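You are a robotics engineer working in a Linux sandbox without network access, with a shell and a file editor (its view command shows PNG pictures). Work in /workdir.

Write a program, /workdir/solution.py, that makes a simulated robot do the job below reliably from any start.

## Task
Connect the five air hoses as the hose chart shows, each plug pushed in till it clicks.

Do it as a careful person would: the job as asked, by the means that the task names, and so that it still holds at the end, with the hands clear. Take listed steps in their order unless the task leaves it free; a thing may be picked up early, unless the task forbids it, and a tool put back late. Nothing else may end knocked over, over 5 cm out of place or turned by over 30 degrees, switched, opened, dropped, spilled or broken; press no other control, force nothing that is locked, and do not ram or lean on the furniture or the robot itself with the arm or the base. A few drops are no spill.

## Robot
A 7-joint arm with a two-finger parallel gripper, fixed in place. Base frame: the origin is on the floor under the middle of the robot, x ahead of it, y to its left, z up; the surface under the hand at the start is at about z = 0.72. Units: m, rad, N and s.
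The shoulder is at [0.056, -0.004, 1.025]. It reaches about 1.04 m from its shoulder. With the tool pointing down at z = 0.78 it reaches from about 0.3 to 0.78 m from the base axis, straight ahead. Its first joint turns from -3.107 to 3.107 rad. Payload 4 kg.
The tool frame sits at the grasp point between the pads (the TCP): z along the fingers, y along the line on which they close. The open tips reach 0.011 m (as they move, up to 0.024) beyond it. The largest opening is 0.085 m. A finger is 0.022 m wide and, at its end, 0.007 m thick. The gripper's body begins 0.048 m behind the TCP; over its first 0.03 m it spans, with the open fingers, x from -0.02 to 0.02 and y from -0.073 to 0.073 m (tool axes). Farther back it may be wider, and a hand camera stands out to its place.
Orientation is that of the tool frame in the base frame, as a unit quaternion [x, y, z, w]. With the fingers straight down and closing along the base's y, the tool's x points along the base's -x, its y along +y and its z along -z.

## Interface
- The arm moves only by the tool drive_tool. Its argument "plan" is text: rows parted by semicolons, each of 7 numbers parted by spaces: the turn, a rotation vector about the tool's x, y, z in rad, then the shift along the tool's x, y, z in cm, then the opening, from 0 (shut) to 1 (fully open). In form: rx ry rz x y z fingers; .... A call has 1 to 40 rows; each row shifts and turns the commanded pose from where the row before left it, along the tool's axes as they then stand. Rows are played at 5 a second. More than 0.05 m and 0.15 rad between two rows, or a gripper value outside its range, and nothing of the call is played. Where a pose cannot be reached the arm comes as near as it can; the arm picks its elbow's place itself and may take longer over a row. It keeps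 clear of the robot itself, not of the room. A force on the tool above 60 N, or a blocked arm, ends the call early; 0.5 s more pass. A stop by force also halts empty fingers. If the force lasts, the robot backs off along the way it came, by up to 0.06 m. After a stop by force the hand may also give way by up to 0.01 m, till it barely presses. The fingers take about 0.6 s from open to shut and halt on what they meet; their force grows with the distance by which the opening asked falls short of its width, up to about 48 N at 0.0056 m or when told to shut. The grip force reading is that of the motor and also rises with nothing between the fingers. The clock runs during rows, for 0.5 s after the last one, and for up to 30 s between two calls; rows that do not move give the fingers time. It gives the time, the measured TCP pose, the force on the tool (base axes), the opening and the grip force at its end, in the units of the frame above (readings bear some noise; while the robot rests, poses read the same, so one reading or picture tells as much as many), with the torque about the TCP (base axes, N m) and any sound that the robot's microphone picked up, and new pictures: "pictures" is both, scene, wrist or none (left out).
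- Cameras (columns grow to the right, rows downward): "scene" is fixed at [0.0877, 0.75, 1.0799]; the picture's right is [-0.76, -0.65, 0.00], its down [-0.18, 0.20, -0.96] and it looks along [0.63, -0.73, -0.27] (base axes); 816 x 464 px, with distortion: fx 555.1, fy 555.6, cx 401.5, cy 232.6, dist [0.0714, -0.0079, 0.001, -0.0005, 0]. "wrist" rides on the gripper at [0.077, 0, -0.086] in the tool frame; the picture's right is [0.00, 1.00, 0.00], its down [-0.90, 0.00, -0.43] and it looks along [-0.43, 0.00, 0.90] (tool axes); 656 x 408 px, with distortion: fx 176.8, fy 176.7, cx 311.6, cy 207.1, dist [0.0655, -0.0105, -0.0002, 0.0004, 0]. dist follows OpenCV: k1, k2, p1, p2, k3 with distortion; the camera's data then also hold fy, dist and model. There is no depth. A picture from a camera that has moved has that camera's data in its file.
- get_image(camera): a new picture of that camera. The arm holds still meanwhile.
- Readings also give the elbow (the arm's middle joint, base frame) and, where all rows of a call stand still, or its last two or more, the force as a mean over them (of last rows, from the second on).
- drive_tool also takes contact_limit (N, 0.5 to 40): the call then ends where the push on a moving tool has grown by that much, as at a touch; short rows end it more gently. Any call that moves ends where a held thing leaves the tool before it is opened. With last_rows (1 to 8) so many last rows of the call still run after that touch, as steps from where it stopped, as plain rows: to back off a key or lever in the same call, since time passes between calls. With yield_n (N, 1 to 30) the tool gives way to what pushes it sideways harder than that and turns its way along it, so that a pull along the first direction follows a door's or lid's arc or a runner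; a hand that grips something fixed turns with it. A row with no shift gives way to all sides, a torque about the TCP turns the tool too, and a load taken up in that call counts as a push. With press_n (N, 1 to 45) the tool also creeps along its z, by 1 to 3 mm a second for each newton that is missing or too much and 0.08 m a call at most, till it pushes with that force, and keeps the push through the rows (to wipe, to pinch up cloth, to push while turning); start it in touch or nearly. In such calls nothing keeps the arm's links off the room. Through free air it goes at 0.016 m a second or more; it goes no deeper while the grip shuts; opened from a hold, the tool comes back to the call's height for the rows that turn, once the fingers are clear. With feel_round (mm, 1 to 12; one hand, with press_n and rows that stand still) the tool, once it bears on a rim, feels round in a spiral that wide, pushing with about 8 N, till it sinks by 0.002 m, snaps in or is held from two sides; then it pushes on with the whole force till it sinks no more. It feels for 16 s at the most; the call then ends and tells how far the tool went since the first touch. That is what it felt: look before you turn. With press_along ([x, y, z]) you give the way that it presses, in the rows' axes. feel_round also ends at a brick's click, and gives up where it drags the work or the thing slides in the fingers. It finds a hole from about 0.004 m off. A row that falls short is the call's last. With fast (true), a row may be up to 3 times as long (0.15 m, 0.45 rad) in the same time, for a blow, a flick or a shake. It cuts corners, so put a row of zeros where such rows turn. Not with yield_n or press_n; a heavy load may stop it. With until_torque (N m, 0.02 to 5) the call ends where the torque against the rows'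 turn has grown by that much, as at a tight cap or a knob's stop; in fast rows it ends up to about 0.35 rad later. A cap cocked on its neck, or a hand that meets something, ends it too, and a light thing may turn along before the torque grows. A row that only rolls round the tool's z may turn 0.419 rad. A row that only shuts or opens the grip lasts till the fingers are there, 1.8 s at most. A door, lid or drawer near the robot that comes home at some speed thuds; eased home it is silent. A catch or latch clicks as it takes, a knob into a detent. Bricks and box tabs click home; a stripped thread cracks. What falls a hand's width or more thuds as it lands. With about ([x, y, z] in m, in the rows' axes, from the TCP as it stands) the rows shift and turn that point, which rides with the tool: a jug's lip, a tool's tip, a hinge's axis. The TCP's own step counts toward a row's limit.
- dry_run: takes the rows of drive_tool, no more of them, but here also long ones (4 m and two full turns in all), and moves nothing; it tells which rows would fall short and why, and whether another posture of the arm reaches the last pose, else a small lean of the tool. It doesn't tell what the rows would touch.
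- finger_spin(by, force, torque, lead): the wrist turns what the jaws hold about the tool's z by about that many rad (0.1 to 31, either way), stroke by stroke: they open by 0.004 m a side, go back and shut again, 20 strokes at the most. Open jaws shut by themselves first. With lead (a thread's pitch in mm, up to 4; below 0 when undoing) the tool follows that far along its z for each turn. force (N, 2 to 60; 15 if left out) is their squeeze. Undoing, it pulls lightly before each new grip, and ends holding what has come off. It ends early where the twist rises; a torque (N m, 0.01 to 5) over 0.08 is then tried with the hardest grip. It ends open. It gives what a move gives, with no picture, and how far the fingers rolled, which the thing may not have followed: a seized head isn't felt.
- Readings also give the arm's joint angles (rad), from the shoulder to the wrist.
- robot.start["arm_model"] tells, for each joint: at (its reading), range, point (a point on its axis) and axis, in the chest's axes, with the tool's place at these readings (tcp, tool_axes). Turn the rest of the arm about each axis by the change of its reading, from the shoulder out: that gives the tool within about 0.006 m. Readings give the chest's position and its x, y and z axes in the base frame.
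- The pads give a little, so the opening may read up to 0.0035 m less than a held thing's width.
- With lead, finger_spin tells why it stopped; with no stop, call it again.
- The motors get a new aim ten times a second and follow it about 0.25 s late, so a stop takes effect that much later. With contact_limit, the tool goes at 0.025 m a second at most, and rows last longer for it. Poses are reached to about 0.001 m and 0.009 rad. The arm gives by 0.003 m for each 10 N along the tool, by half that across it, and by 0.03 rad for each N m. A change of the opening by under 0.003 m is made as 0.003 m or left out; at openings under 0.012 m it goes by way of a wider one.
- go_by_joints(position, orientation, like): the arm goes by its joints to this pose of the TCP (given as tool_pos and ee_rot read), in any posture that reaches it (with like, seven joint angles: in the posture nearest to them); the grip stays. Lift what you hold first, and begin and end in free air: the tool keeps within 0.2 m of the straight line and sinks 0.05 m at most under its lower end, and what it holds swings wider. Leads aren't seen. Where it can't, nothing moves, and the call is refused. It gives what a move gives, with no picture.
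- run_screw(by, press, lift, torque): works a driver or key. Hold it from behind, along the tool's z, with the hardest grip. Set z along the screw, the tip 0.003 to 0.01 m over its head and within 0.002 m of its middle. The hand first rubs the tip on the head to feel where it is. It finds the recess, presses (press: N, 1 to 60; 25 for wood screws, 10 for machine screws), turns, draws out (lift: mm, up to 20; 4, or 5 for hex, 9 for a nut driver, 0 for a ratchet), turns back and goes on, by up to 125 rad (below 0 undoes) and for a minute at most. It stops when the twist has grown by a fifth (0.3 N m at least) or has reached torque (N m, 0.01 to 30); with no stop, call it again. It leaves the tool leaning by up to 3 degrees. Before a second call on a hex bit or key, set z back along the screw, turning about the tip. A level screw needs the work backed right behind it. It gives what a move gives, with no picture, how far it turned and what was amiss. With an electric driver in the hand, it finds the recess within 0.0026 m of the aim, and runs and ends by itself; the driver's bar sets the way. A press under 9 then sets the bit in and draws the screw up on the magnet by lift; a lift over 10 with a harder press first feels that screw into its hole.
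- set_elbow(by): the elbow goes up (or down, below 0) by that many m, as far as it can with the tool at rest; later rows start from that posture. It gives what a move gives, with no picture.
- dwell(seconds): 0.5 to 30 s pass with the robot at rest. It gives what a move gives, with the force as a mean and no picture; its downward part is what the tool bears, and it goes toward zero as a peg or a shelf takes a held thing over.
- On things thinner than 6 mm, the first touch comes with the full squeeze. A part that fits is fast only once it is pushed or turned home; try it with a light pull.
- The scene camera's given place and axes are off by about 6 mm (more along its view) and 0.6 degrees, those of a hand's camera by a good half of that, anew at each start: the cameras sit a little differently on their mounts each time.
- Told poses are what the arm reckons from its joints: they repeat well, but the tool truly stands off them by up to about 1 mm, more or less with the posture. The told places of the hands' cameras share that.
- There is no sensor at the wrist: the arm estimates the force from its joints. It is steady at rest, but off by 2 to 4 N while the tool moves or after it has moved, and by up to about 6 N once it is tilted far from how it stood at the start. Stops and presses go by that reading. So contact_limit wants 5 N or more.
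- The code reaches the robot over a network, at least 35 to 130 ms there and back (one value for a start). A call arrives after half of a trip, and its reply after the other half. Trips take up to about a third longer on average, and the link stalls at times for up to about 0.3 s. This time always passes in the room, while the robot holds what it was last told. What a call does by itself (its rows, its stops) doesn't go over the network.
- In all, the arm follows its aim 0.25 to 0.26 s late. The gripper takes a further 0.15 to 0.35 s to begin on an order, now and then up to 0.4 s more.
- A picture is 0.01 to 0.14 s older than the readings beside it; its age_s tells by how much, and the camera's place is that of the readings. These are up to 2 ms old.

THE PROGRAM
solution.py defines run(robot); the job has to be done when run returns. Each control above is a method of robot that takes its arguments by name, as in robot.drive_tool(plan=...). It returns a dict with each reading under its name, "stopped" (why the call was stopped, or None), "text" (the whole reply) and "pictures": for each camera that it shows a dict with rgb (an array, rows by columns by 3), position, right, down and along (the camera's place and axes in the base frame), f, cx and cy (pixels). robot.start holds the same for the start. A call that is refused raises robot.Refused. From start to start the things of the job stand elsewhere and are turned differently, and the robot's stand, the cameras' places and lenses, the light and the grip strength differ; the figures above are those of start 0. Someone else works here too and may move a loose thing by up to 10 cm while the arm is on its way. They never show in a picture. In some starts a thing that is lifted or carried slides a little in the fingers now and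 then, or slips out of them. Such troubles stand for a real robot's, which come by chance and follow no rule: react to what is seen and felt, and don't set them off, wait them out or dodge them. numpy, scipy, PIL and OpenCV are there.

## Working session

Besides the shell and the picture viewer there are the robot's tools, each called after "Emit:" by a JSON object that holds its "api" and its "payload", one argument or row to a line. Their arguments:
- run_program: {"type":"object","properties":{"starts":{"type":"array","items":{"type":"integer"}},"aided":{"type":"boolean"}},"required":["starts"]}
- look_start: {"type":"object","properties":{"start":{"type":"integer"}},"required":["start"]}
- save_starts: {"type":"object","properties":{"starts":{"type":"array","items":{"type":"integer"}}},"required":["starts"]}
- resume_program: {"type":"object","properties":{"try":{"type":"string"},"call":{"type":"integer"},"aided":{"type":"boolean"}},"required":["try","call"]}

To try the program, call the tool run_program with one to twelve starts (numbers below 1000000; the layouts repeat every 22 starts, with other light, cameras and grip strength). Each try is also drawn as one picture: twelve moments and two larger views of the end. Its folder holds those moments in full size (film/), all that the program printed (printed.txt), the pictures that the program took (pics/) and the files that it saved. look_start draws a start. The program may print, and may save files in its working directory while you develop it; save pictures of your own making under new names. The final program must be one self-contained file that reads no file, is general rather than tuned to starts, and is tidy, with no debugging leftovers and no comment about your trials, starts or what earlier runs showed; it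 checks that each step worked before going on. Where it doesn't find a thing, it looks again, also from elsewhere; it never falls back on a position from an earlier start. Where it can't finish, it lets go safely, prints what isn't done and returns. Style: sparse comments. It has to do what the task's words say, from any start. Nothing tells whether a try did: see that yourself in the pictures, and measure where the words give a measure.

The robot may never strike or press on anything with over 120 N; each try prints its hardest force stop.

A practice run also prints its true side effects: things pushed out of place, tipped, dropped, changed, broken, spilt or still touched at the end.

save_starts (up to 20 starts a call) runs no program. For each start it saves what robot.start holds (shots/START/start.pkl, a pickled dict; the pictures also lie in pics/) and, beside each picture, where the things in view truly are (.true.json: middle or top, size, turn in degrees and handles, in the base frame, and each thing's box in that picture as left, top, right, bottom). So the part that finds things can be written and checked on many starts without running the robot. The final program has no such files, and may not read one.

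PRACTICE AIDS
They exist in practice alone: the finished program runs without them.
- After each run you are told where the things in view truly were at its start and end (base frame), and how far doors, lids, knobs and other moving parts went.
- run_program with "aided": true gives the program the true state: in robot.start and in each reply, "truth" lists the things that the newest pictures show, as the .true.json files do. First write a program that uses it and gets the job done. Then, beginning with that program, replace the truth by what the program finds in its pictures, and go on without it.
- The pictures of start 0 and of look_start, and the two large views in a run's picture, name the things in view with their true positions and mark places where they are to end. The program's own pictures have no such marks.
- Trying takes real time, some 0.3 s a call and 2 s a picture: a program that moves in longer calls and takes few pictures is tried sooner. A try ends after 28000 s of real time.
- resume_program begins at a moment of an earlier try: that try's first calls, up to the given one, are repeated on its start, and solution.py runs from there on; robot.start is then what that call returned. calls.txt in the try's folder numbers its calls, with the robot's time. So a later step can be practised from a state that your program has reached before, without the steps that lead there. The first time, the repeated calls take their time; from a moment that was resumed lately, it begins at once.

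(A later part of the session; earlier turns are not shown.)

View /workdir/v/a.png

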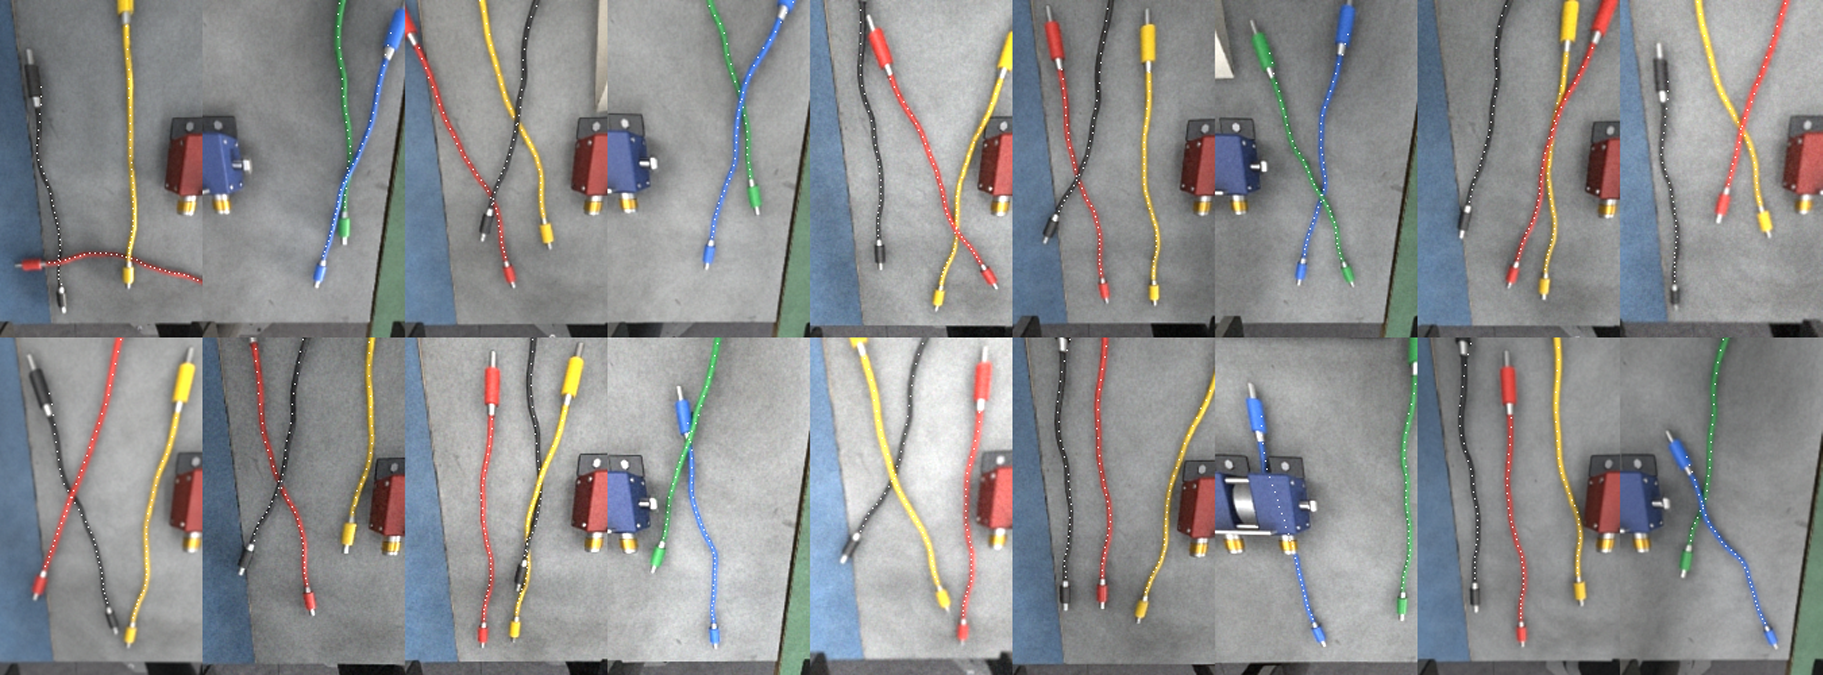

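```bash
cd /workdir && ls && cat src/00_head.py src/10_cam.py src/15_mask.py src/20_rig.py
```

```text
ba0.py
coarse.py
dbg.py
dev.py
exp1.py
exp2.py
exp_head.py
lay.py
lib.py
pics
runs
shots
show.py
solution.py
src
start0
t1.py
t2.py
t3.py
t4.py
t5.py
t6.py
t7.py
v
z2.py
"""Connects the five air hoses to the test rig as the hose chart shows.

Rig frame: origin under the mouth of port P, u into the ports, v to the left, z up from the floor.
A pose is (u, v, z, yaw, pitch, roll); yaw is the way that a held plug points.
"""
import cv2
import numpy as np
from scipy import ndimage
from scipy.optimize import least_squares, minimize, nnls
from scipy.spatial.transform import Rotation

PI = np.pi
rad = np.radians

PORTS = {"OPEN": 0.258, "SHUT": 0.198, "AIR": 0.126, "1": 0.072, "2": 0.036, "P": 0.0,
         "3": -0.036, "4": -0.072, "PUSH": -0.125, "BACK": -0.189}
CHART = {"black": ("P", "AIR"), "yellow": ("1", "OPEN"), "red": ("2", "SHUT"),
         "green": ("3", "PUSH"), "blue": ("4", "BACK")}
TABLE_Z = 0.72
PORT_HEIGHT = 0.040
FULL_OPEN = 0.085
SHOULDER = np.array([0.06, 0.0, 1.025])
HAND_LENGTH = 0.3095
NEAREST, FARTHEST = 0.25, 0.715
EDGE = -0.193
GRIP_BEHIND = 0.006


def unit(angle):
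    return np.array([np.cos(angle), np.sin(angle), 0.0])


def wrap(angle):
    return (angle + PI) % (2 * PI) - PI


def turn_z(angle):
    return Rotation.from_euler("z", angle).as_matrix()


def tool_axes(pose):
    yaw, pitch, roll = pose[3:]
    return Rotation.from_euler("ZYX", [yaw, -pitch, roll]).as_matrix() * [-1, 1, -1]


def tip_reach(opening):
    """How far the finger tips stand beyond the TCP."""
    return 0.024 - 0.057 + np.sqrt(0.057 ** 2 - (opening / 2 - 0.006) ** 2)


def sample(image, pixels):
    return ndimage.map_coordinates(image, [pixels[..., 1], pixels[..., 0]], order=1, mode="constant")


class Camera:
    def __init__(self, picture, position, axes):
        self.picture, self.position, self.axes = picture, position, axes
        self.focal = np.array([picture["f"], picture.get("fy", picture["f"])])
        self.centre = np.array([picture["cx"], picture["cy"]])
        self.dist = np.array(picture.get("dist", np.zeros(5)), float)

    @classmethod
    def told(cls, picture):
        axes = np.array([picture["right"], picture["down"], picture["along"]], float).T
        return cls(picture, np.array(picture["position"], float), Rotation.from_matrix(axes).as_matrix())

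    def remounted(self, mount):
        return Camera(self.picture, self.position + self.axes @ mount[:3],
                      self.axes @ Rotation.from_rotvec(mount[3:]).as_matrix())

    def within(self, origin, axes):
        return Camera(self.picture, (self.position - origin) @ axes, axes.T @ self.axes)

    def project(self, points):
        c = (np.asarray(points) - self.position) @ self.axes
        depth = np.maximum(c[..., 2], 1e-6)
        x, y = c[..., 0] / depth, c[..., 1] / depth
        r2 = x * x + y * y
        k1, k2, p1, p2, k3 = self.dist
        r2c = np.minimum(r2, 4.5)
        gain = 1 + r2c * (k1 + r2c * (k2 + r2c * k3))
        bent = np.stack([x * gain + 2 * p1 * x * y + p2 * (r2 + 2 * x * x),
                         y * gain + 2 * p2 * x * y + p1 * (r2 + 2 * y * y)], -1)
        return np.where((r2 < 4.5)[..., None], bent * self.focal + self.centre, -99.0)

    def rays(self, pixels):
        matrix = np.array([[self.focal[0], 0, self.centre[0]], [0, self.focal[1], self.centre[1]], [0, 0, 1]])
        flat = cv2.undistortPoints(np.asarray(pixels, float).reshape(-1, 1, 2), matrix, self.dist)[:, 0]
        return (np.c_[flat, np.ones(len(flat))] @ self.axes.T).reshape(*np.shape(pixels)[:-1], 3)


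def white_balanced(rgb):
    image = rgb.astype(np.float32) + 4
    logs = np.log(image)
    tint = np.stack([logs[..., 0] - logs[..., 1], logs[..., 2] - logs[..., 1]], -1)
    tint = tint[(image.mean(2) > 45) & (image.max(2) < 240)][::7]
    cast = np.zeros(2)
    for reach in (0.25, 0.15, 0.1, 0.07):
        near = tint[np.linalg.norm(tint - cast, axis=1) < reach]
        if len(near) > 100:
            cast = np.median(near, axis=0)
    return image * np.exp([-cast[0], 0, -cast[1]]).astype(np.float32)


def hues(image):
    r, g, b = image[..., 0], image[..., 1], image[..., 2]
    top = image.max(2) + 10
    return {"red": (r - np.maximum(g, b)) / top, "blue": (b - np.maximum(r, g)) / top,
            "yellow": (np.minimum(r, g) - b) / top, "green": (g - np.maximum(r, b)) / top}


def grid(xs, ys, z):
    x, y = np.meshgrid(xs, ys, indexing="ij")
    return np.stack([x, y, np.full_like(x, z)], -1)


LENS_PLACE = np.array([0.0772, 0.0, -0.0862])
LENS_AXES = np.array([[0, -0.9022, -0.4313], [1, 0, 0], [0, -0.4313, 0.9022]])


def hand_camera(reply, mount):
    """The wrist camera in the tool frame."""
    return Camera(reply["pictures"]["wrist"], LENS_PLACE, LENS_AXES).remounted(mount)


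def finger_free(reply, mount):
    """1 where the wrist picture is not hidden by the gripper."""
    camera = hand_camera(reply, mount)
    gap, tip = reply["gripper_width"] / 2, tip_reach(min(reply["gripper_width"], FULL_OPEN))
    free = np.ones(camera.picture["rgb"].shape[:2], np.float32)
    parts = [((0.0115, gap, gap + 0.008, tip), (0.0115, gap, gap + 0.008, tip - 0.04)),
             ((0.012, gap + 0.005, gap + 0.016, tip - 0.012), (0.016, gap + 0.002, gap + 0.026, tip - 0.045)),
             ((0.02, gap - 0.001, gap + 0.036, tip - 0.042), (0.02, min(gap, 0.012), 0.08, -0.075)),
             ((0.02, -0.01, 0.04, -0.05), (0.035, -0.01, 0.04, -0.075))]
    for part in parts:
        for side in (-1, 1):
            ends = np.array([[(x * half, side * y, z) for x in (-1, 1) for y in (inner, outer)]
                             for half, inner, outer, z in part])
            corners = np.concatenate([ends[0] + t * (ends[1] - ends[0]) for t in np.linspace(0, 1, 6)])
            pixels = camera.project(corners)
            pixels = pixels[pixels[:, 0] != -99]
            cv2.fillConvexPoly(free, cv2.convexHull(np.round(pixels).astype(np.int32)), 0)
    free[330:] = 0
    return free


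def spot_rig(camera):
    """Finds the row of brass sleeves between the red and the blue cylinder: (score, x, y, yaw)."""
    hue = hues(white_balanced(camera.picture["rgb"]))
    cell = 0.003
    xs, ys = np.arange(-0.4, 1.1, cell), np.arange(-1.0, 1.0, cell)
    tops = camera.project(grid(xs, ys, TABLE_Z + 0.06))
    sleeves = camera.project(grid(xs, ys, TABLE_Z + 0.044))
    red = cv2.blur(np.clip(sample(hue["red"], tops) / 0.4, 0, 1), (9, 9))
    blue = cv2.blur(np.clip(sample(hue["blue"], tops) / 0.35, 0, 1), (9, 9))
    brass = cv2.GaussianBlur(np.clip(sample(hue["yellow"], sleeves) / 0.4, 0, 1), (0, 0), 1.2)
    seeds = np.argwhere(red > 0.5)[:4000] * cell + [xs[0], ys[0]]
    vs = np.array(list(PORTS.values()))
    best = (0.0, 0.0, 0.0, 0.0)
    if not len(seeds):
        return best
    for yaw in rad(np.arange(-120, 120, 0.5)):
        u, v = unit(yaw)[:2], unit(yaw + PI / 2)[:2]
        origins = seeds - 0.05 * u - PORTS["SHUT"] * v

        def mean(image, depth, sides):
            points = origins[:, None] + depth * u + sides[:, None] * v
            return sample(image, ((points - [xs[0], ys[0]]) / cell)[..., ::-1]).mean(1)

        score = 3 * (mean(brass, 0.009, vs) - mean(brass, 0.009, (vs[1:] + vs[:-1]) / 2))
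        score += 0.5 * (mean(red, 0.05, vs[:2]) + mean(blue, 0.05, vs[-2:]))
        score[origins @ u < 0] = 0
        k = score.argmax()
        if score[k] > best[0]:
            best = (float(score[k]), *origins[k], yaw)
    return best


def find_bore(camera, guess, reach):
    """Finds a port's dark bore in the plane of the mouths (camera in the rig frame): (point, match)."""
    cell, half = 0.0002, 30
    n = half + int(reach / cell)
    steps = np.arange(-n, n + 1) * cell
    dv, dz = np.meshgrid(steps, steps)
    pixels = camera.project(guess + np.stack([0 * dv, dv, dz], -1)).astype(np.float32)
    grey = camera.picture["rgb"].astype(np.float32).mean(2)
    patch = cv2.remap(np.log(grey + 25), pixels[..., 0], pixels[..., 1], cv2.INTER_CUBIC)
    radius = np.hypot(*np.mgrid[-half:half + 1, -half:half + 1]) * cell
    disc = np.clip((radius - 0.0031) / 0.0012, 0, 1).astype(np.float32)
    match = cv2.matchTemplate(patch, disc, cv2.TM_CCOEFF_NORMED, mask=(radius < 0.006).astype(np.float32))
    match = np.nan_to_num(match, nan=0, posinf=0, neginf=0)
    _, quality, _, (a, b) = cv2.minMaxLoc(match)
    window = patch[b:b + 2 * half + 1, a:a + 2 * half + 1]
    if window[(radius > 0.0045) & (radius < 0.006)].mean() - window[radius < 0.0025].mean() < 0.15:
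        quality = 0.0
    return guess + [0, steps[a + half], steps[b + half]], quality


class Rig:
    def __init__(self, x, y, yaw):
        self.origin, self.yaw = np.array([x, y, 0.0]), yaw
        self.table = TABLE_Z
        self.sides = dict(PORTS)
        self.mount = np.zeros(6)

    @property
    def axes(self):
        return turn_z(self.yaw)

    def port(self, name):
        return np.array([0.0, self.sides[name], self.table + PORT_HEIGHT])

    def camera(self, picture):
        return Camera.told(picture).remounted(self.mount).within(self.origin, self.axes)

    def fit(self, replies):
        """Fits the rig's place and the hand camera's mount to the bores seen. Gives how many fit."""
        nominal = np.array(list(PORTS.values()))
        spread = np.r_[np.full(3, 0.003), np.full(3, 0.006), np.full(len(PORTS), 0.001)]
        state = np.r_[self.origin[:2], self.yaw, self.table, self.mount, np.zeros(len(PORTS))]
        pictures = [reply["pictures"]["wrist"] for reply in replies]

        def adopt(x):
            self.origin, self.yaw, self.table, self.mount = np.r_[x[:2], 0], x[2], x[3], x[4:10]
            self.sides = dict(zip(PORTS, nominal + x[10:]))

        def misfit(x):
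            adopt(x)
            cameras = [self.camera(picture) for picture in pictures]
            errors = [cameras[k].project(self.port(name)) - pixel for k, name, pixel in seen]
            return np.r_[np.ravel(errors), 0.3 * x[4:] / spread, 0.3 * (x[3] - TABLE_Z) / 0.003]

        for reach in (0.012, 0.005, 0.002):
            seen = []
            for k, reply in enumerate(replies):
                camera, free = self.camera(pictures[k]), finger_free(reply, self.mount)
                for name in PORTS:
                    line = self.port(name) - camera.position
                    distance = np.linalg.norm(line)
                    around = self.port(name) + 0.006 * np.array([[0, 1, 0], [0, -1, 0], [0, 0, 1], [0, 0, -1]])
                    if distance < 0.26 and line[0] > 0.4 * distance and sample(free, camera.project(around)).min() > 0.9:
                        point, quality = find_bore(camera, self.port(name), reach)
                        if quality > 0.75:
                            seen.append((k, name, camera.project(point)))
            if len(seen) < 10:
                return 0
            result = least_squares(misfit, state, loss="cauchy", f_scale=0.5, x_scale=0.001)
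            state = result.x
            adopt(state)
        errors = np.linalg.norm(result.fun[:2 * len(seen)].reshape(-1, 2), axis=1)
        return int((errors < 0.8).sum())
```

```bash
cd /workdir && cat src/30_plug.py src/40_arm.py
```

```text
# A plug's parts along its axis, from its middle: (from, to, radius, radius).
HOSE_END, FERRULE = (-0.040, -0.0241, 0.003, 0.003), (-0.0241, -0.0148, 0.0032, 0.0044)
BODY, STEM = (-0.0148, 0.0099, 0.0074, 0.0074), (0.0099, 0.0235, 0.0028, 0.0028)
PLUG_RADIUS, PLUG_TIP = BODY[2], STEM[1]
HUE_RANGE = {"red": (0.08, 0.5), "yellow": (0.08, 0.48), "green": (0.06, 0.32), "blue": (0.08, 0.38)}


def pointing(yaw, pitch=0.0):
    return np.stack(np.broadcast_arrays(np.cos(yaw) * np.cos(pitch), np.sin(yaw) * np.cos(pitch), np.sin(pitch)), -1)


def draw_plug(camera, centre, axis, window, fine=4):
    """The share of each pixel of the window that the hose's end, ferrule, body and stem cover."""
    left, top, width, height = window
    across = np.cross(axis, centre - camera.position)
    across /= np.linalg.norm(across)
    angles = np.linspace(0, 2 * PI, 24, endpoint=False)[:, None]
    ring = np.cos(angles) * across + np.sin(angles) * np.cross(axis, across)
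    level = (camera.position - centre) @ axis
    parts = list(enumerate((HOSE_END, FERRULE, BODY, STEM)))
    canvas = np.zeros((height * fine, width * fine, 4), np.uint8)
    for k, (s0, s1, r0, r1) in sorted(parts, key=lambda p: -max(p[1][0] - level, level - p[1][1])):
        pixels = camera.project(centre + np.r_[s0 * axis + r0 * ring, s1 * axis + r1 * ring])
        corners = np.round(((pixels - [left, top] + 0.5) * fine - 0.5) * 16).astype(np.int32)
        cv2.fillConvexPoly(canvas, cv2.convexHull(corners), (255 * np.eye(4)[k]).tolist(), cv2.LINE_8, 4)
    return cv2.GaussianBlur(cv2.resize(canvas, (width, height), interpolation=cv2.INTER_AREA) / 255, (0, 0), 0.7)


def descend(cost, count):
    simplex = np.r_[np.zeros((1, count)), 1.5 * np.eye(count)]
    best = minimize(cost, np.zeros(count), method="Nelder-Mead",
                    options={"initial_simplex": simplex, "xatol": 0.1, "fatol": 0.01})
    return best.x, best.fun


class View:
    """A wrist picture with its camera in the rig frame."""

    def __init__(self, reply, rig):
        self.rig = rig
        self.camera = rig.camera(reply["pictures"]["wrist"])
        self.in_hand = hand_camera(reply, rig.mount)
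        self.free = finger_free(reply, rig.mount)
        self.image = white_balanced(self.camera.picture["rgb"])
        hue = hues(self.image)
        self.stains = {colour: np.clip((hue[colour] - low) / (high - low), 0, 1.1)
                       for colour, (low, high) in HUE_RANGE.items()}
        light = np.log(self.image.max(2) + 4)
        rays = self.camera.rays(np.stack(np.mgrid[:light.shape[0], :light.shape[1]][::-1], -1))
        spots = self.camera.position + rays * (rig.table - self.camera.position[2]) / np.minimum(rays[..., 2:], -1e-3)
        self.on_table = (self.free * (spots[..., 0] > EDGE + 0.002)).astype(np.float32)
        ground = (cv2.GaussianBlur(light * self.on_table, (0, 0), 16)
                  / (cv2.GaussianBlur(self.on_table, (0, 0), 16) + 1e-6))
        grey = np.clip((0.26 - np.max(list(hue.values()), axis=0)) / 0.08, 0, 1)
        self.stains["black"] = np.clip((ground - light) / 0.4, -1.2, 1.1) * grey * self.on_table

    def shows(self, points):
        """Whether neither the gripper nor the rig hides the points."""
        ray = self.camera.position - points
        clear = sample(self.free, self.camera.project(points)) > 0.99
        for height in (0.012, 0.035, 0.06, 0.085):
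            above = points + ray * (np.maximum(self.rig.table + height - points[..., 2:], 0) / ray[..., 2:])
            clear &= ~((above[..., 0] > (-0.002 if height == 0.035 else 0.018)) & (above[..., 0] < 0.092)
                       & (above[..., 1] > -0.208) & (above[..., 1] < 0.282))
        return clear

    def likeness(self, colour, centres, yaws):
        """A quick measure of how well plugs lying at these places and headings match the picture."""
        axis, ray = pointing(yaws), centres - self.camera.position
        across = np.cross(axis, ray)
        width = np.linalg.norm(across, axis=-1, keepdims=True)
        overhang = 0.006 * np.abs((axis * ray).sum(-1, keepdims=True)) / width

        def mean(lengths, widths, outward=0):
            s, w = (a.ravel()[:, None, None] / 1000 for a in np.meshgrid(lengths, widths))
            pixels = self.camera.project(centres + (s + outward * overhang) * axis + w * across / width)
            seen = sample(self.free, pixels) > 0.99
            value = np.maximum(sample(self.stains[colour], pixels), -2 if outward else 0)
            value = (value * seen).sum(0) / np.maximum(seen.sum(0), 1)
            return np.where(seen.mean(0) > 0.4, value, np.nan)

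        along = (-11, -5, 1, 6)
        body = np.minimum.reduce([mean(along, [-5]), mean(along, [5]), mean([-11], [-4, 4]), mean([6], [-4, 4])])
        body = 0.5 * (body + mean(along, (-4, 0, 4)))
        flanks = np.nan_to_num(0.5 * (mean(along, [10.5]) + mean(along, [-10.5])))
        ahead = np.nan_to_num(mean((13, 18), (-1.5, 0, 1.5), 1))
        hose = np.nan_to_num(mean((-29, -33, -37), (-1.5, 1.5)) - mean((-29, -33, -37), (-6.5, 6.5)))
        neck = np.nan_to_num(mean([-18], (-2, 0, 2), -1))
        return np.nan_to_num(0.8 * body - 0.3 * flanks - 0.6 * np.maximum(ahead, neck) + 0.25 * hose, nan=-1)

    def matcher(self, colour, camera, centre, axis):
        """A function that tells, for plugs near this one, what share of the picture's pattern they leave open."""
        spine = camera.project(centre + np.outer([-0.028, 0.018], axis))
        margin = int(0.011 * camera.focal[0] / max((centre - camera.position) @ camera.axes[:, 2], 0.05)) + 1
        low = np.maximum(spine.min(0).astype(int) - margin, 0)
        high = np.minimum(spine.max(0).astype(int) + margin + 1, self.free.shape[::-1])
        if (high - low).min() < 5 or (spine < 0).any():
            return None
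        box = np.s_[low[1]:high[1], low[0]:high[0]]
        near = np.zeros(self.free[box].shape, np.uint8)
        cv2.line(near, *(spine - low).astype(int).tolist(), 1, 2 * margin)
        used = (near > 0) & (self.free[box] > 0)
        if used.sum() < 0.4 * near.sum():
            return None
        values = self.stains[colour][box][used] + 2

        def misfit(centre, axis):
            hose, ferrule, body, stem = np.moveaxis(draw_plug(camera, centre, axis, (*low, *(high - low))), 2, 0)
            terms = [body + hose]
            if colour == "black":
                terms += [-ferrule - 0.7 * stem, body - cv2.GaussianBlur(body, (0, 0), 0.2 * margin) * body]
            model = np.stack([term[used] for term in terms] + [np.ones(len(values))], 1)
            matt = values + body[used] * np.maximum(2.2 - values, 0) * (colour == "black")
            return np.mean((model @ nnls(model, matt)[0] - matt) ** 2) / (matt.var() + 0.005)

        return misfit

    def fit_plug(self, colour, centre, yaw):
        """Fits a lying plug's drawing to the picture: (centre, yaw, share of the pattern explained)."""
        for _ in range(3):
            misfit = self.matcher(colour, self.camera, centre, unit(yaw))
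            if misfit is None:
                return centre, yaw, 0.0
            x, rest = descend(lambda x: misfit(centre + [x[0] / 1000, x[1] / 1000, 0], unit(yaw + x[2] / 20)), 3)
            centre, yaw = centre + [x[0] / 1000, x[1] / 1000, 0], wrap(yaw + x[2] / 20)
            if np.linalg.norm(x) < 2.5:
                return centre, yaw, 1 - rest
        return centre, yaw, 0.0

    def plugs(self, colour, around, reach):
        """The plugs of that colour that lie near a place, best first, as (centre, yaw, score)."""
        steps = np.arange(-reach, reach, 0.0025)
        cells = grid(around[0] + steps, around[1] + steps, self.rig.table + PLUG_RADIUS)
        seen = self.shows(cells) & (cells[..., 0] > EDGE - 0.01)
        flat = np.abs(sample(self.stains[colour], self.camera.project(cells))) * seen
        blob = (ndimage.gaussian_filter(flat, 2) - 0.7 * ndimage.gaussian_filter(flat, 6)) * seen
        centres = cells.reshape(-1, 3)[np.argsort(-blob, axis=None)[:min((blob > 0.2).sum(), 1500)]]
        if not len(centres):
            return []
        yaws = np.arange(30) * rad(12)
        scores = np.array([self.likeness(colour, centres, np.full(len(centres), yaw)) for yaw in yaws])
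        fitted = []
        while scores.max() > 0.3 and len(fitted) < 10:
            i, j = np.unravel_index(scores.argmax(), scores.shape)
            fitted.append(self.fit_plug(colour, centres[j], yaws[i]))
            alike = np.abs(wrap(yaws - yaws[i])) < rad(30), np.linalg.norm(centres - centres[j], axis=1) < 0.012
            scores[np.outer(*alike)] = 0
        found = []
        for plug in sorted(fitted, key=lambda p: -p[2]):
            if all(np.linalg.norm(plug[0] - other[0]) > 0.02 for other in found):
                found.append(plug)
        return found

    def held_plug(self, colour, depth, resting=False):
        """Where the plug sits in the fingers: (how far ahead of the TCP, how far beyond it, pitch, score).

        depth is how far beyond the TCP it is expected; a resting plug that is tilted stands higher.
        """
        def placed(x):
            ahead, beyond, pitch = start + x[:3] * [0.001, 0.001, rad(3)]
            return np.array([-ahead, x[3] / 2000, beyond]), np.array([-np.cos(pitch), 0, -np.sin(pitch)])

        def cost(x):
            centre, axis = placed(x)
            off = centre[2] - depth + resting * 0.009 * abs(axis[2])
            return misfit(centre, axis) + 0.003 * (off / 0.001) ** 2 + 0.002 * x[3] ** 2

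        start = np.array([GRIP_BEHIND, depth, 0.0])
        misfit = self.matcher(colour, self.in_hand, *placed(np.zeros(4)))
        start[0] += min(np.arange(-14, 15, 2), key=lambda x: cost(np.array([x, 0, 0, 0]))) / 1000
        for _ in range(2):
            misfit = self.matcher(colour, self.in_hand, *placed(np.zeros(4)))
            x, rest = descend(cost, 4)
            start += x[:3] * [0.001, 0.001, rad(3)]
        return (*start, 1 - rest)

    def flat(self, colour, points):
        """The stain of that colour at points on the table; 0 where they are hidden."""
        return np.clip(sample(self.stains[colour], self.camera.project(points)), 0, 1) * self.shows(points)

    def clutter(self, points, besides=None):
        """How much there is of any other hose at points on the table."""
        return np.max([np.clip(self.flat(colour, points) * 2 - 1, 0, 1) * (0.4 if colour == "black" else 1)
                       for colour in CHART if colour != besides], axis=0)

    def trace(self, colour, start, yaw, length):
        """Follows a hose on the table from a place and heading on: points 4 mm apart."""
        paths = np.array([[[start[0], start[1], self.rig.table + 0.004]]])
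        yaws, scores = np.array([yaw]), np.zeros(1)
        turns = rad(np.array([-16, -8, -3, 0, 3, 8, 16]))
        for _ in range(int(length / 0.008)):
            yaws = (yaws[:, None] + turns).ravel()
            paths = np.repeat(paths, len(turns), 0)
            new = paths[:, -1:] + pointing(yaws)[:, None] * np.array([[0.004], [0.008]])
            aside = pointing(yaws + PI / 2)[:, None] * 0.007
            ridge = self.flat(colour, new) - 0.5 * np.minimum(self.flat(colour, new + aside), self.flat(colour, new - aside))
            gain = np.where(self.shows(new), np.maximum(ridge, 0.4 * self.clutter(new, colour)), 0.3).sum(1)
            scores = (scores[:, None] - 6 * turns ** 2).ravel() + gain
            paths = np.concatenate([paths, new], 1)
            order = np.argsort(-scores)
            places = np.round(np.c_[paths[order, -1, :2] / 0.002, yaws[order] / 0.15])
            kept = order[np.sort(np.unique(places, axis=0, return_index=True)[1])[:80]]
            paths, yaws, scores = paths[kept], yaws[kept], scores[kept]
        return paths[0]

    def covered(self, colour, path):
        """At how many points of its path a hose lies under another."""
        others = np.max([self.flat(other, path) for other in CHART if other != colour], axis=0)
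        return int(((others > 0.5) & (self.flat(colour, path) < 0.35)).sum())


class Arm:
    """Keeps the commanded pose and turns poses of the rig frame into rows."""

    def __init__(self, robot):
        self.robot, self.reply = robot, robot.start
        self.rig = Rig(0.0, 0.0, 0.0)
        self.opening = min(self.reply["gripper_width"], FULL_OPEN)
        self.position, self.axes = self.measured()
        bearing = np.arctan2(self.position[1], self.position[0])
        # The yaw is counted on through whole turns, in step with the last joint.
        near = bearing - PI + self.reply["joint angles"][6]
        self.yaw = near + wrap(np.arctan2(-self.axes[1, 0], -self.axes[0, 0]) - near)

    def measured(self):
        return np.array(self.reply["tool_pos"]), Rotation.from_quat(self.reply["ee_rot"]).as_matrix()

    def local(self, position, axes):
        yaw, pitch, roll = Rotation.from_matrix(axes * [-1, 1, -1]).as_euler("ZYX")
        yaw = self.yaw + wrap(yaw - self.yaw) - self.rig.yaw
        return np.r_[(position - self.rig.origin) @ self.rig.axes, yaw, -pitch, roll]

    @property
    def pose(self):
        return self.local(self.position, self.axes)

    @property
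    def actual(self):
        return self.local(*self.measured())

    @property
    def force(self):
        return np.array(self.reply.get("mean force", self.reply["contact_force"])) @ self.rig.axes

    def leaned(self, pose, may_pitch=True):
        """The pose with the least lean that keeps the wrist neither too near the shoulder nor too far."""
        offset = pose[:3] - (SHOULDER - self.rig.origin) @ self.rig.axes
        outward = np.arctan2(offset[1], offset[0]) - pose[3]
        way = np.array([-np.cos(outward) * may_pitch, -np.sin(outward)])
        way /= np.linalg.norm(way) + 1e-9
        for lean in sorted(rad(np.arange(-35, 36)), key=abs):
            leaned = np.r_[pose[:4], lean * way]
            if NEAREST <= np.linalg.norm(offset - HAND_LENGTH * tool_axes(leaned)[:, 2]) <= FARTHEST:
                return leaned
        return np.r_[pose[:4], 0, 0]

    def steps(self, poses, step, turn):
        here, out = self.pose, []
        for pose in poses:
            pose = self.leaned(np.array(pose)) if len(pose) == 4 else np.array(pose)
            change = pose - here
            n = int(np.ceil(max(np.linalg.norm(change[:3]) / step, np.abs(change[3:]).sum() / turn, 1e-9)))
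            out += [here + change * (k + 1) / n for k in range(n)]
            here = pose
        return [(self.rig.origin + self.rig.axes @ p[:3], self.rig.axes @ tool_axes(p), self.rig.yaw + p[3])
                for p in out]

    def plan(self, steps):
        position, axes, rows = self.position, self.axes, []
        for next_position, next_axes, _ in steps:
            turn = Rotation.from_matrix(axes.T @ next_axes).as_rotvec()
            shift = 100 * (next_position - position) @ axes
            rows.append(" ".join(f"{x:.6f}" for x in (*turn, *shift, self.opening / FULL_OPEN)))
            position, axes = next_position, next_axes
        return "; ".join(rows)

    def can_reach(self, *poses):
        return "would fall short" not in self.robot.dry_run(plan=self.plan(self.steps(poses, 0.12, 0.5)))

    def go(self, *poses, step=0.04, turn=0.14, opening=None, rest=1, look=False, limit=None):
        """Moves through the poses. Gives False if the move was stopped on its way."""
        if opening is not None:
            self.opening = opening
        steps = self.steps(poses or [self.pose], step, turn)
        steps += steps[-1:] * rest
        self.heard = ""
        while steps:
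            batch, steps = steps[:40], steps[40:]
            options = {"contact_limit": limit} if limit else {}
            if look and not steps:
                options["pictures"] = "wrist"
            self.reply = self.robot.drive_tool(plan=self.plan(batch), **options)
            self.heard += str(self.reply.get("heard", ""))
            if "on the row's line" in str(self.reply["stopped"]):
                self.resume_on(batch)
                return False
            if self.reply["stopped"] or "out of reach" in self.reply["text"]:
                self.yaw = min(batch, key=lambda b: np.linalg.norm(b[1] - self.measured()[1]))[2]
                self.position, self.axes = self.measured()
                return False
            self.position, self.axes, self.yaw = batch[-1]
        return True

    def resume_on(self, batch):
        """After a stop the commanded pose lies on the rows' line, as far along as the tool got."""
        position, axes = self.measured()
        line = [(self.position, self.axes, self.yaw)] + batch
        options = []
        for (p0, a0, yaw), (p1, a1, _) in zip(line, line[1:]):
            turn = Rotation.from_matrix(a0.T @ a1).as_rotvec()
            options += [(p0 + t * (p1 - p0), a0 @ Rotation.from_rotvec(t * turn).as_matrix(), yaw)
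                        for t in np.linspace(0, 1, 21)]
        self.position, self.axes, self.yaw = min(
            options, key=lambda o: np.linalg.norm(o[0] - position) + 0.02 * np.linalg.norm(o[1] - axes))

    def grip(self, opening, look=False):
        self.go(opening=opening, rest=4, look=look)
        return self.reply["gripper_width"]
```

```bash
cd /workdir && cat exp2.py dbg.py dev.py show.py; cat exp1.py
```

```text
def survey(arm):
    score, x, y, yaw = spot_rig(Camera.told(arm.reply["pictures"]["wrist"]))
    arm.rig = Rig(x, y, yaw)
    flip = arm.pose[3] < -PI
    way = lambda a: -2 * PI - rad(a) if flip else rad(a)
    arm.go((-0.06, 0.03, 1.0, arm.pose[3]), (-0.06, 0.03, 0.92, way(-25)), look=True)
    score, x, y, yaw = spot_rig(Camera.told(arm.reply["pictures"]["wrist"]))
    note(score, x, y, yaw)
    arm.rig = Rig(x, y, yaw)
    replies = []
    tour = [(-0.055, 0.22, 0.785, -10), (-0.045, 0.12, 0.83, -20), (-0.06, 0.02, 0.785, -35), (-0.09, -0.1, 0.785, -90), (-0.09, 0.15, 0.785, -90),
            (-0.09, 0.15, 0.785, -270), (-0.09, -0.1, 0.785, -270), (-0.06, 0.08, 0.785, -325), (-0.045, -0.03, 0.83, -340), (-0.055, -0.15, 0.785, -350)]
    for u, v, z, a in tour[::-1] if flip else tour:
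        arm.go((u, v, z, rad(a)), look=True)
        replies.append(arm.reply)
    n = arm.rig.fit(replies)
    note(n, arm.rig.table, arm.rig.mount.round(4), arm.rig.origin, arm.rig.yaw, np.round(np.array(list(arm.rig.sides.values())) - list(PORTS.values()), 4))
    arm.go((-0.08, 0.03, 0.80, way(-270)), (-0.08, 0.03, 0.752, way(-270)), opening=0.015, step=0.025)
    arm.go((-0.08, 0.03, 0.736, way(-270)), step=0.001, limit=6)
    note('touch', arm.actual[2] - tip_reach(0.015))
    arm.go((-0.08, 0.03, 0.80, way(-270)))


def run(robot):
    arm = Arm(robot)
    survey(arm)
    for v in (0.36, -0.29):
        arm.go(np.r_[arm.pose[:2], 0.95, arm.pose[3]], (-0.02, v, 0.98, -PI), opening=0.085, look=True)
        arm.go((-0.09, v, 0.87, -PI), look=True)
        T = arm.reply["truth"]
        loc = lambda c: (np.array(c) - arm.rig.origin) @ arm.rig.axes
        for t in T:
            if t["name"].endswith("hose plug") and loc(t["centre"])[0] < 0.05 and loc(t["centre"])[1] * v > 0:
                c = loc(t["centre"]); h = rad(t["yaw"] - 90) - arm.rig.yaw
                h = -PI + (h + PI / 2) % PI - PI / 2
                g = c - 0.007 * unit(h)
                arm.go((*g[:2], 0.81, h), opening=0.04, look=True)


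import pickle, time
LOG = []
KNOWN = {'time', 'tool_pos', 'ee_rot', 'contact_force', 'ft_torque', 'gripper_width', 'grasp_force', 'joint angles', 'elbow', 'chest position', 'chest axes', 'pictures', 'text', 'stopped', 'truth', "joints allow a turn about the tool's z of", 'mean force'}
STATE = {}
TRACE = open('trace.txt', 'w')
def note(*a):
    print(*a, file=TRACE, flush=True)
class Spy:
    def __init__(s, robot):
        s.r = robot; s.start = robot.start; s.Refused = robot.Refused; s.n = 0
    def __getattr__(s, name):
        def call(**kw):
            r = getattr(s.r, name)(**kw); s.n += 1
            if name == 'dry_run':
                if 'would fall short' in r: note(s.n, 'dry', r['text'])
                return r
            arm = STATE.get('arm'); e = dict(r); e['n'] = s.n
            import inspect
            e['where'] = '/'.join(f.function for f in inspect.stack()[1:5][::-1] if f.function not in ('go', 'call', 'run', 'grip'))
            if arm: e['rig'] = dict(arm.rig.__dict__)
            if r['pictures']:
                e['pictures'] = {k: dict(p, rgb=None, png=cv2.imencode('.png', p['rgb'])[1]) for k, p in r['pictures'].items()}
            LOG.append(e)
            if arm and 'tool_pos' in r:
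                p = (np.array(r['tool_pos']) - arm.rig.origin) @ arm.rig.axes
                a = Rotation.from_quat(r['ee_rot']).as_matrix(); y, pt, ro = np.degrees(Rotation.from_matrix(arm.rig.axes.T @ a * [-1, 1, -1]).as_euler('ZYX'))
                F = np.array(r['contact_force']) @ arm.rig.axes
                note(s.n, '%.0fs' % r['time'], e['where'], '[%.4f %.4f %.4f] %.0f %.0f %.0f' % (*p, y, -pt, ro), 'w%.1f' % (r['gripper_width'] * 1000), 'F[%.0f %.0f %.0f]' % tuple(F), 'q7 %.1f' % r['joint angles'][6], 'PIC' if r['pictures'] else '', *['%s: %s' % (k, str(v)[:60]) for k, v in r.items() if k not in KNOWN])
            return r
        return call
_init = Arm.__init__
def _spy_init(self, robot):
    _init(self, robot); STATE['arm'] = self
Arm.__init__ = _spy_init
_run = run
def run(robot):
    try:
        _run(Spy(robot))
    finally:
        pickle.dump(LOG, open('log.pkl', 'wb'))
import glob,pickle,json,sys
exec(''.join(open(f).read() for f in sorted(glob.glob('/workdir/src/[0-4]*.py'))))
from show import load,mont,save
def rig_of(e):
    r=Rig(0,0,0); r.__dict__.update(e['rig']); return r
def truth_plugs(e,rig):
    T=e.get('truth') or []
    loc=lambda c:(np.array(c)-rig.origin)@rig.axes
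    out=[]
    for t in T:
        if t['name'].endswith('hose plug'):
            col=t['name'].split()[0]
            ends=[loc(c) for q in T if q['name']==col+' air hose' for c in q['corners']]
            c=loc(t['centre']);h=rad(t['yaw']-90)-rig.yaw
            if ends:
                en=min(ends,key=lambda q:np.linalg.norm(q-c))
                if (c-en)@unit(h)<0:h+=PI
            out.append((col,c,wrap(h),t['tilt']))
    return out
import sys,glob
import numpy as np, cv2, pickle
def save(n,im): cv2.imwrite(n,np.ascontiguousarray(im[...,::-1]))
def mont(a,n):
    h=max(i.shape[0] for i in a);w=max(i.shape[1] for i in a)
    a=[np.pad(i,((0,h-i.shape[0]),(0,w-i.shape[1]),(0,0))) for i in a]
    while len(a)%n: a.append(a[0]*0)
    return np.vstack([np.hstack(a[k:k+n]) for k in range(0,len(a),n)])
def folder(run):
    r,_,s=str(run).partition('.')
    return glob.glob(f'/workdir/runs/{int(r):03d}_start{s or "*"}')[0]
def load(run):
    L=pickle.load(open(folder(run)+'/log.pkl','rb'))
    for i,l in enumerate(L):
        for p in l['pictures'].values():
            if p['rgb'] is None: p['rgb']=cv2.imdecode(p['png'],1)
    return {l.get('n',i):l for i,l in enumerate(L)}
if __name__=='__main__':
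    L=load(sys.argv[1])
    n=int(sys.argv[2]);out=[]
    for s in sys.argv[3:]:
        if '.' in s: L=load(s); continue
        im=L[int(s[1:])]['pictures']['scene' if s[0]=='s' else 'wrist']['rgb'].copy()
        if s[0]=='z': im=cv2.resize(im[170:320,232:392],None,fx=2.5,fy=2.5,interpolation=cv2.INTER_CUBIC)
        elif s[0]=='h': im=cv2.resize(im[:340],None,fx=0.7,fy=0.7,interpolation=cv2.INTER_AREA)
        elif s[0]=='c': im=im[:340,80:540].copy()
        else: im=cv2.resize(im,(656,int(656*im.shape[0]/im.shape[1])),interpolation=cv2.INTER_AREA)
        im=(255*(im/255)**0.75).astype(np.uint8)
        cv2.putText(im,s,(5,20),0,0.7,(255,255,0),2);out.append(im)
    save('v/a.png',mont(out,n))


def survey(arm):
    score, x, y, yaw = spot_rig(Camera.told(arm.reply["pictures"]["wrist"]))
    arm.rig = Rig(x, y, yaw)
    side = 0.0 if arm.pose[3] > -PI else -2 * PI
    arm.go((-0.06, 0.03, 1.0, arm.pose[3]), (-0.06, 0.03, 0.95, -PI / 2), (-0.04, 0.03, 0.92, 0), look=True)
    score, x, y, yaw = spot_rig(Camera.told(arm.reply["pictures"]["wrist"]))
    note(score, x, y, yaw)
    arm.rig = Rig(x, y, yaw)
    replies = []
    for pose in [(-0.035, 0.17, 0.83, 0), (-0.055, 0.23, 0.785, 0), (-0.055, 0.054, 0.785, 0), (-0.035, -0.03, 0.83, 0), (-0.06, -0.13, 0.785, rad(-20)),
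                 (-0.09, -0.1, 0.785, -PI / 2), (-0.09, 0.15, 0.785, -PI / 2), (-0.11, 0.0, 0.785, -PI), (-0.09, -0.1, 0.785, -1.5 * PI), (-0.09, 0.15, 0.785, -1.5 * PI)]:
        arm.go(pose, look=True)
        replies.append(arm.reply)
    n = arm.rig.fit(replies)
    note(n, arm.rig.__dict__)
    arm.rig.table=0.7205


def truth(arm, colour):
    arm.reply = arm.robot.drive_tool(plan=arm.plan(arm.steps([arm.pose], 1, 1)), pictures="both")
    T = arm.reply["truth"]
    loc = lambda c: (np.array(c) - arm.rig.origin) @ arm.rig.axes
    ends = [loc(c) for t in T if t["name"] == colour + " air hose" for c in t["corners"]]
    out = []
    for t in T:
        if t["name"] == colour + " hose plug":
            c = loc(t["centre"]); h = rad(t["yaw"] - 90) - arm.rig.yaw
            e = min(ends, key=lambda e: np.linalg.norm(e - c)) if ends else c
            if (c - e) @ unit(h) < 0: h += PI
            out.append((c, wrap(h), t["tilt"]))
    note('    truth', colour, [(c.round(3).tolist(), round(np.degrees(h)), t) for c, h, t in out])
    return out


def insert(arm, port, side):
    v = arm.rig.sides[port]; z = arm.rig.table + 0.040 + arm.hold
    arm.go((-0.05, v, z + 0.03, side), (-0.04, v, z, side), step=0.02, look=True)
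    arm.go((-0.03, v, z, side), step=0.005)
    arm.go((-0.019, v, z, side), step=0.002, limit=10)
    for k in range(8):
        arm.go(arm.pose + [0.003, 0, 0, 0, 0, 0], step=0.0015)
        if 'snap' in arm.heard or arm.force[0] < -50: break
    arm.go(np.r_[arm.actual[0] - 0.001, arm.pose[1:]], look=True)
    arm.grip(0.023)
    arm.go(arm.pose + [-0.005, 0, 0.08, 0, 0, 0], look=True)


def hose(arm, colour, first, second):
    T = arm.rig.table
    s = np.sign(PORTS[second] - PORTS[first]); side = 0.0 if s < 0 else -2 * PI
    left = PORTS[CHART[colour][1]] > 0
    arm.go(np.r_[arm.pose[:2], 0.95, arm.pose[3]], (-0.05, 0.36 if left else -0.3, 0.95, -PI), opening=0.03)
    c, h, _ = min(truth(arm, colour), key=lambda t: t[0][0])
    h = -PI + wrap(h + PI); g = c - 0.005 * unit(h)
    arm.go((*g[:2], T + 0.07, h), look=True)
    arm.go((*g[:2], T + 0.0252, h), step=0.02); arm.grip(0, look=True)
    arm.hold = arm.actual[2] - T - 0.0075
    arm.go((*g[:2], 1.05, h), step=0.03, look=True)
    v = arm.rig.sides[first]
    arm.go((-0.06, v, 1.05, side), step=0.03, turn=0.1)
    insert(arm, first, side)
    truth(arm, colour)
    head = lambda a: -PI - s * rad(a)
    arm.go((-0.17, v, T + 0.12, -PI), opening=0.06, look=True)
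    assert arm.go((-0.175, v, T + tip_reach(0.012) + 0.003, -PI), step=0.02, look=True); arm.grip(0, look=True)
    arm.go((-0.16, v, T + 0.11, -PI), step=0.02); truth(arm, colour)
    arm.go((-0.13, v + s * 0.06, T + 0.11, head(90)), step=0.02); truth(arm, colour)
    arm.go((-0.13, v + s * 0.08, T + 0.0255, head(90)), step=0.015); truth(arm, colour)
    arm.grip(0.016); truth(arm, colour)
    arm.go((-0.13, v + s * 0.12, T + 0.0255, head(80)), step=0.008, limit=6); truth(arm, colour)
    arm.go((-0.125, v + s * 0.14, T + 0.0245, head(45)), step=0.008, opening=0.04, limit=6)
    for k in range(3):
        c, h, _ = min(truth(arm, colour), key=lambda t: t[0][0])
        g = c - 0.005 * unit(h); yaw = -PI + wrap(h + PI) + s * rad(25)
        d = (g - arm.pose[:3]) @ unit(h)
        if abs(d) < 0.002: break
        arm.go(np.r_[arm.pose[:2] + min(d, 0.04) * unit(h)[:2], T + 0.0245, yaw], step=0.006, limit=6)
    arm.go(np.r_[g[:2], T + 0.0252, yaw - s * rad(15)], step=0.004, opening=0.028)
    assert 0.013 < arm.grip(0) < 0.016; truth(arm, colour)
    arm.hold = arm.actual[2] - T - 0.0075
    v2 = arm.rig.sides[second]
    arm.go(np.r_[arm.pose[:2], T + 0.09, arm.pose[3]], (-0.07, v2 + s * 0.03, T + 0.1, head(150)), step=0.02, turn=0.1)
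    insert(arm, second, side)
    truth(arm, colour)


def run(robot):
    arm = Arm(robot)
    survey(arm)
    hose(arm, "yellow", "OPEN", "1")
    hose(arm, "black", "AIR", "P")
    hose(arm, "red", "SHUT", "2")
    arm.go((-0.06, 0.1, 0.9, -PI / 2), opening=0.085, look=True)
```

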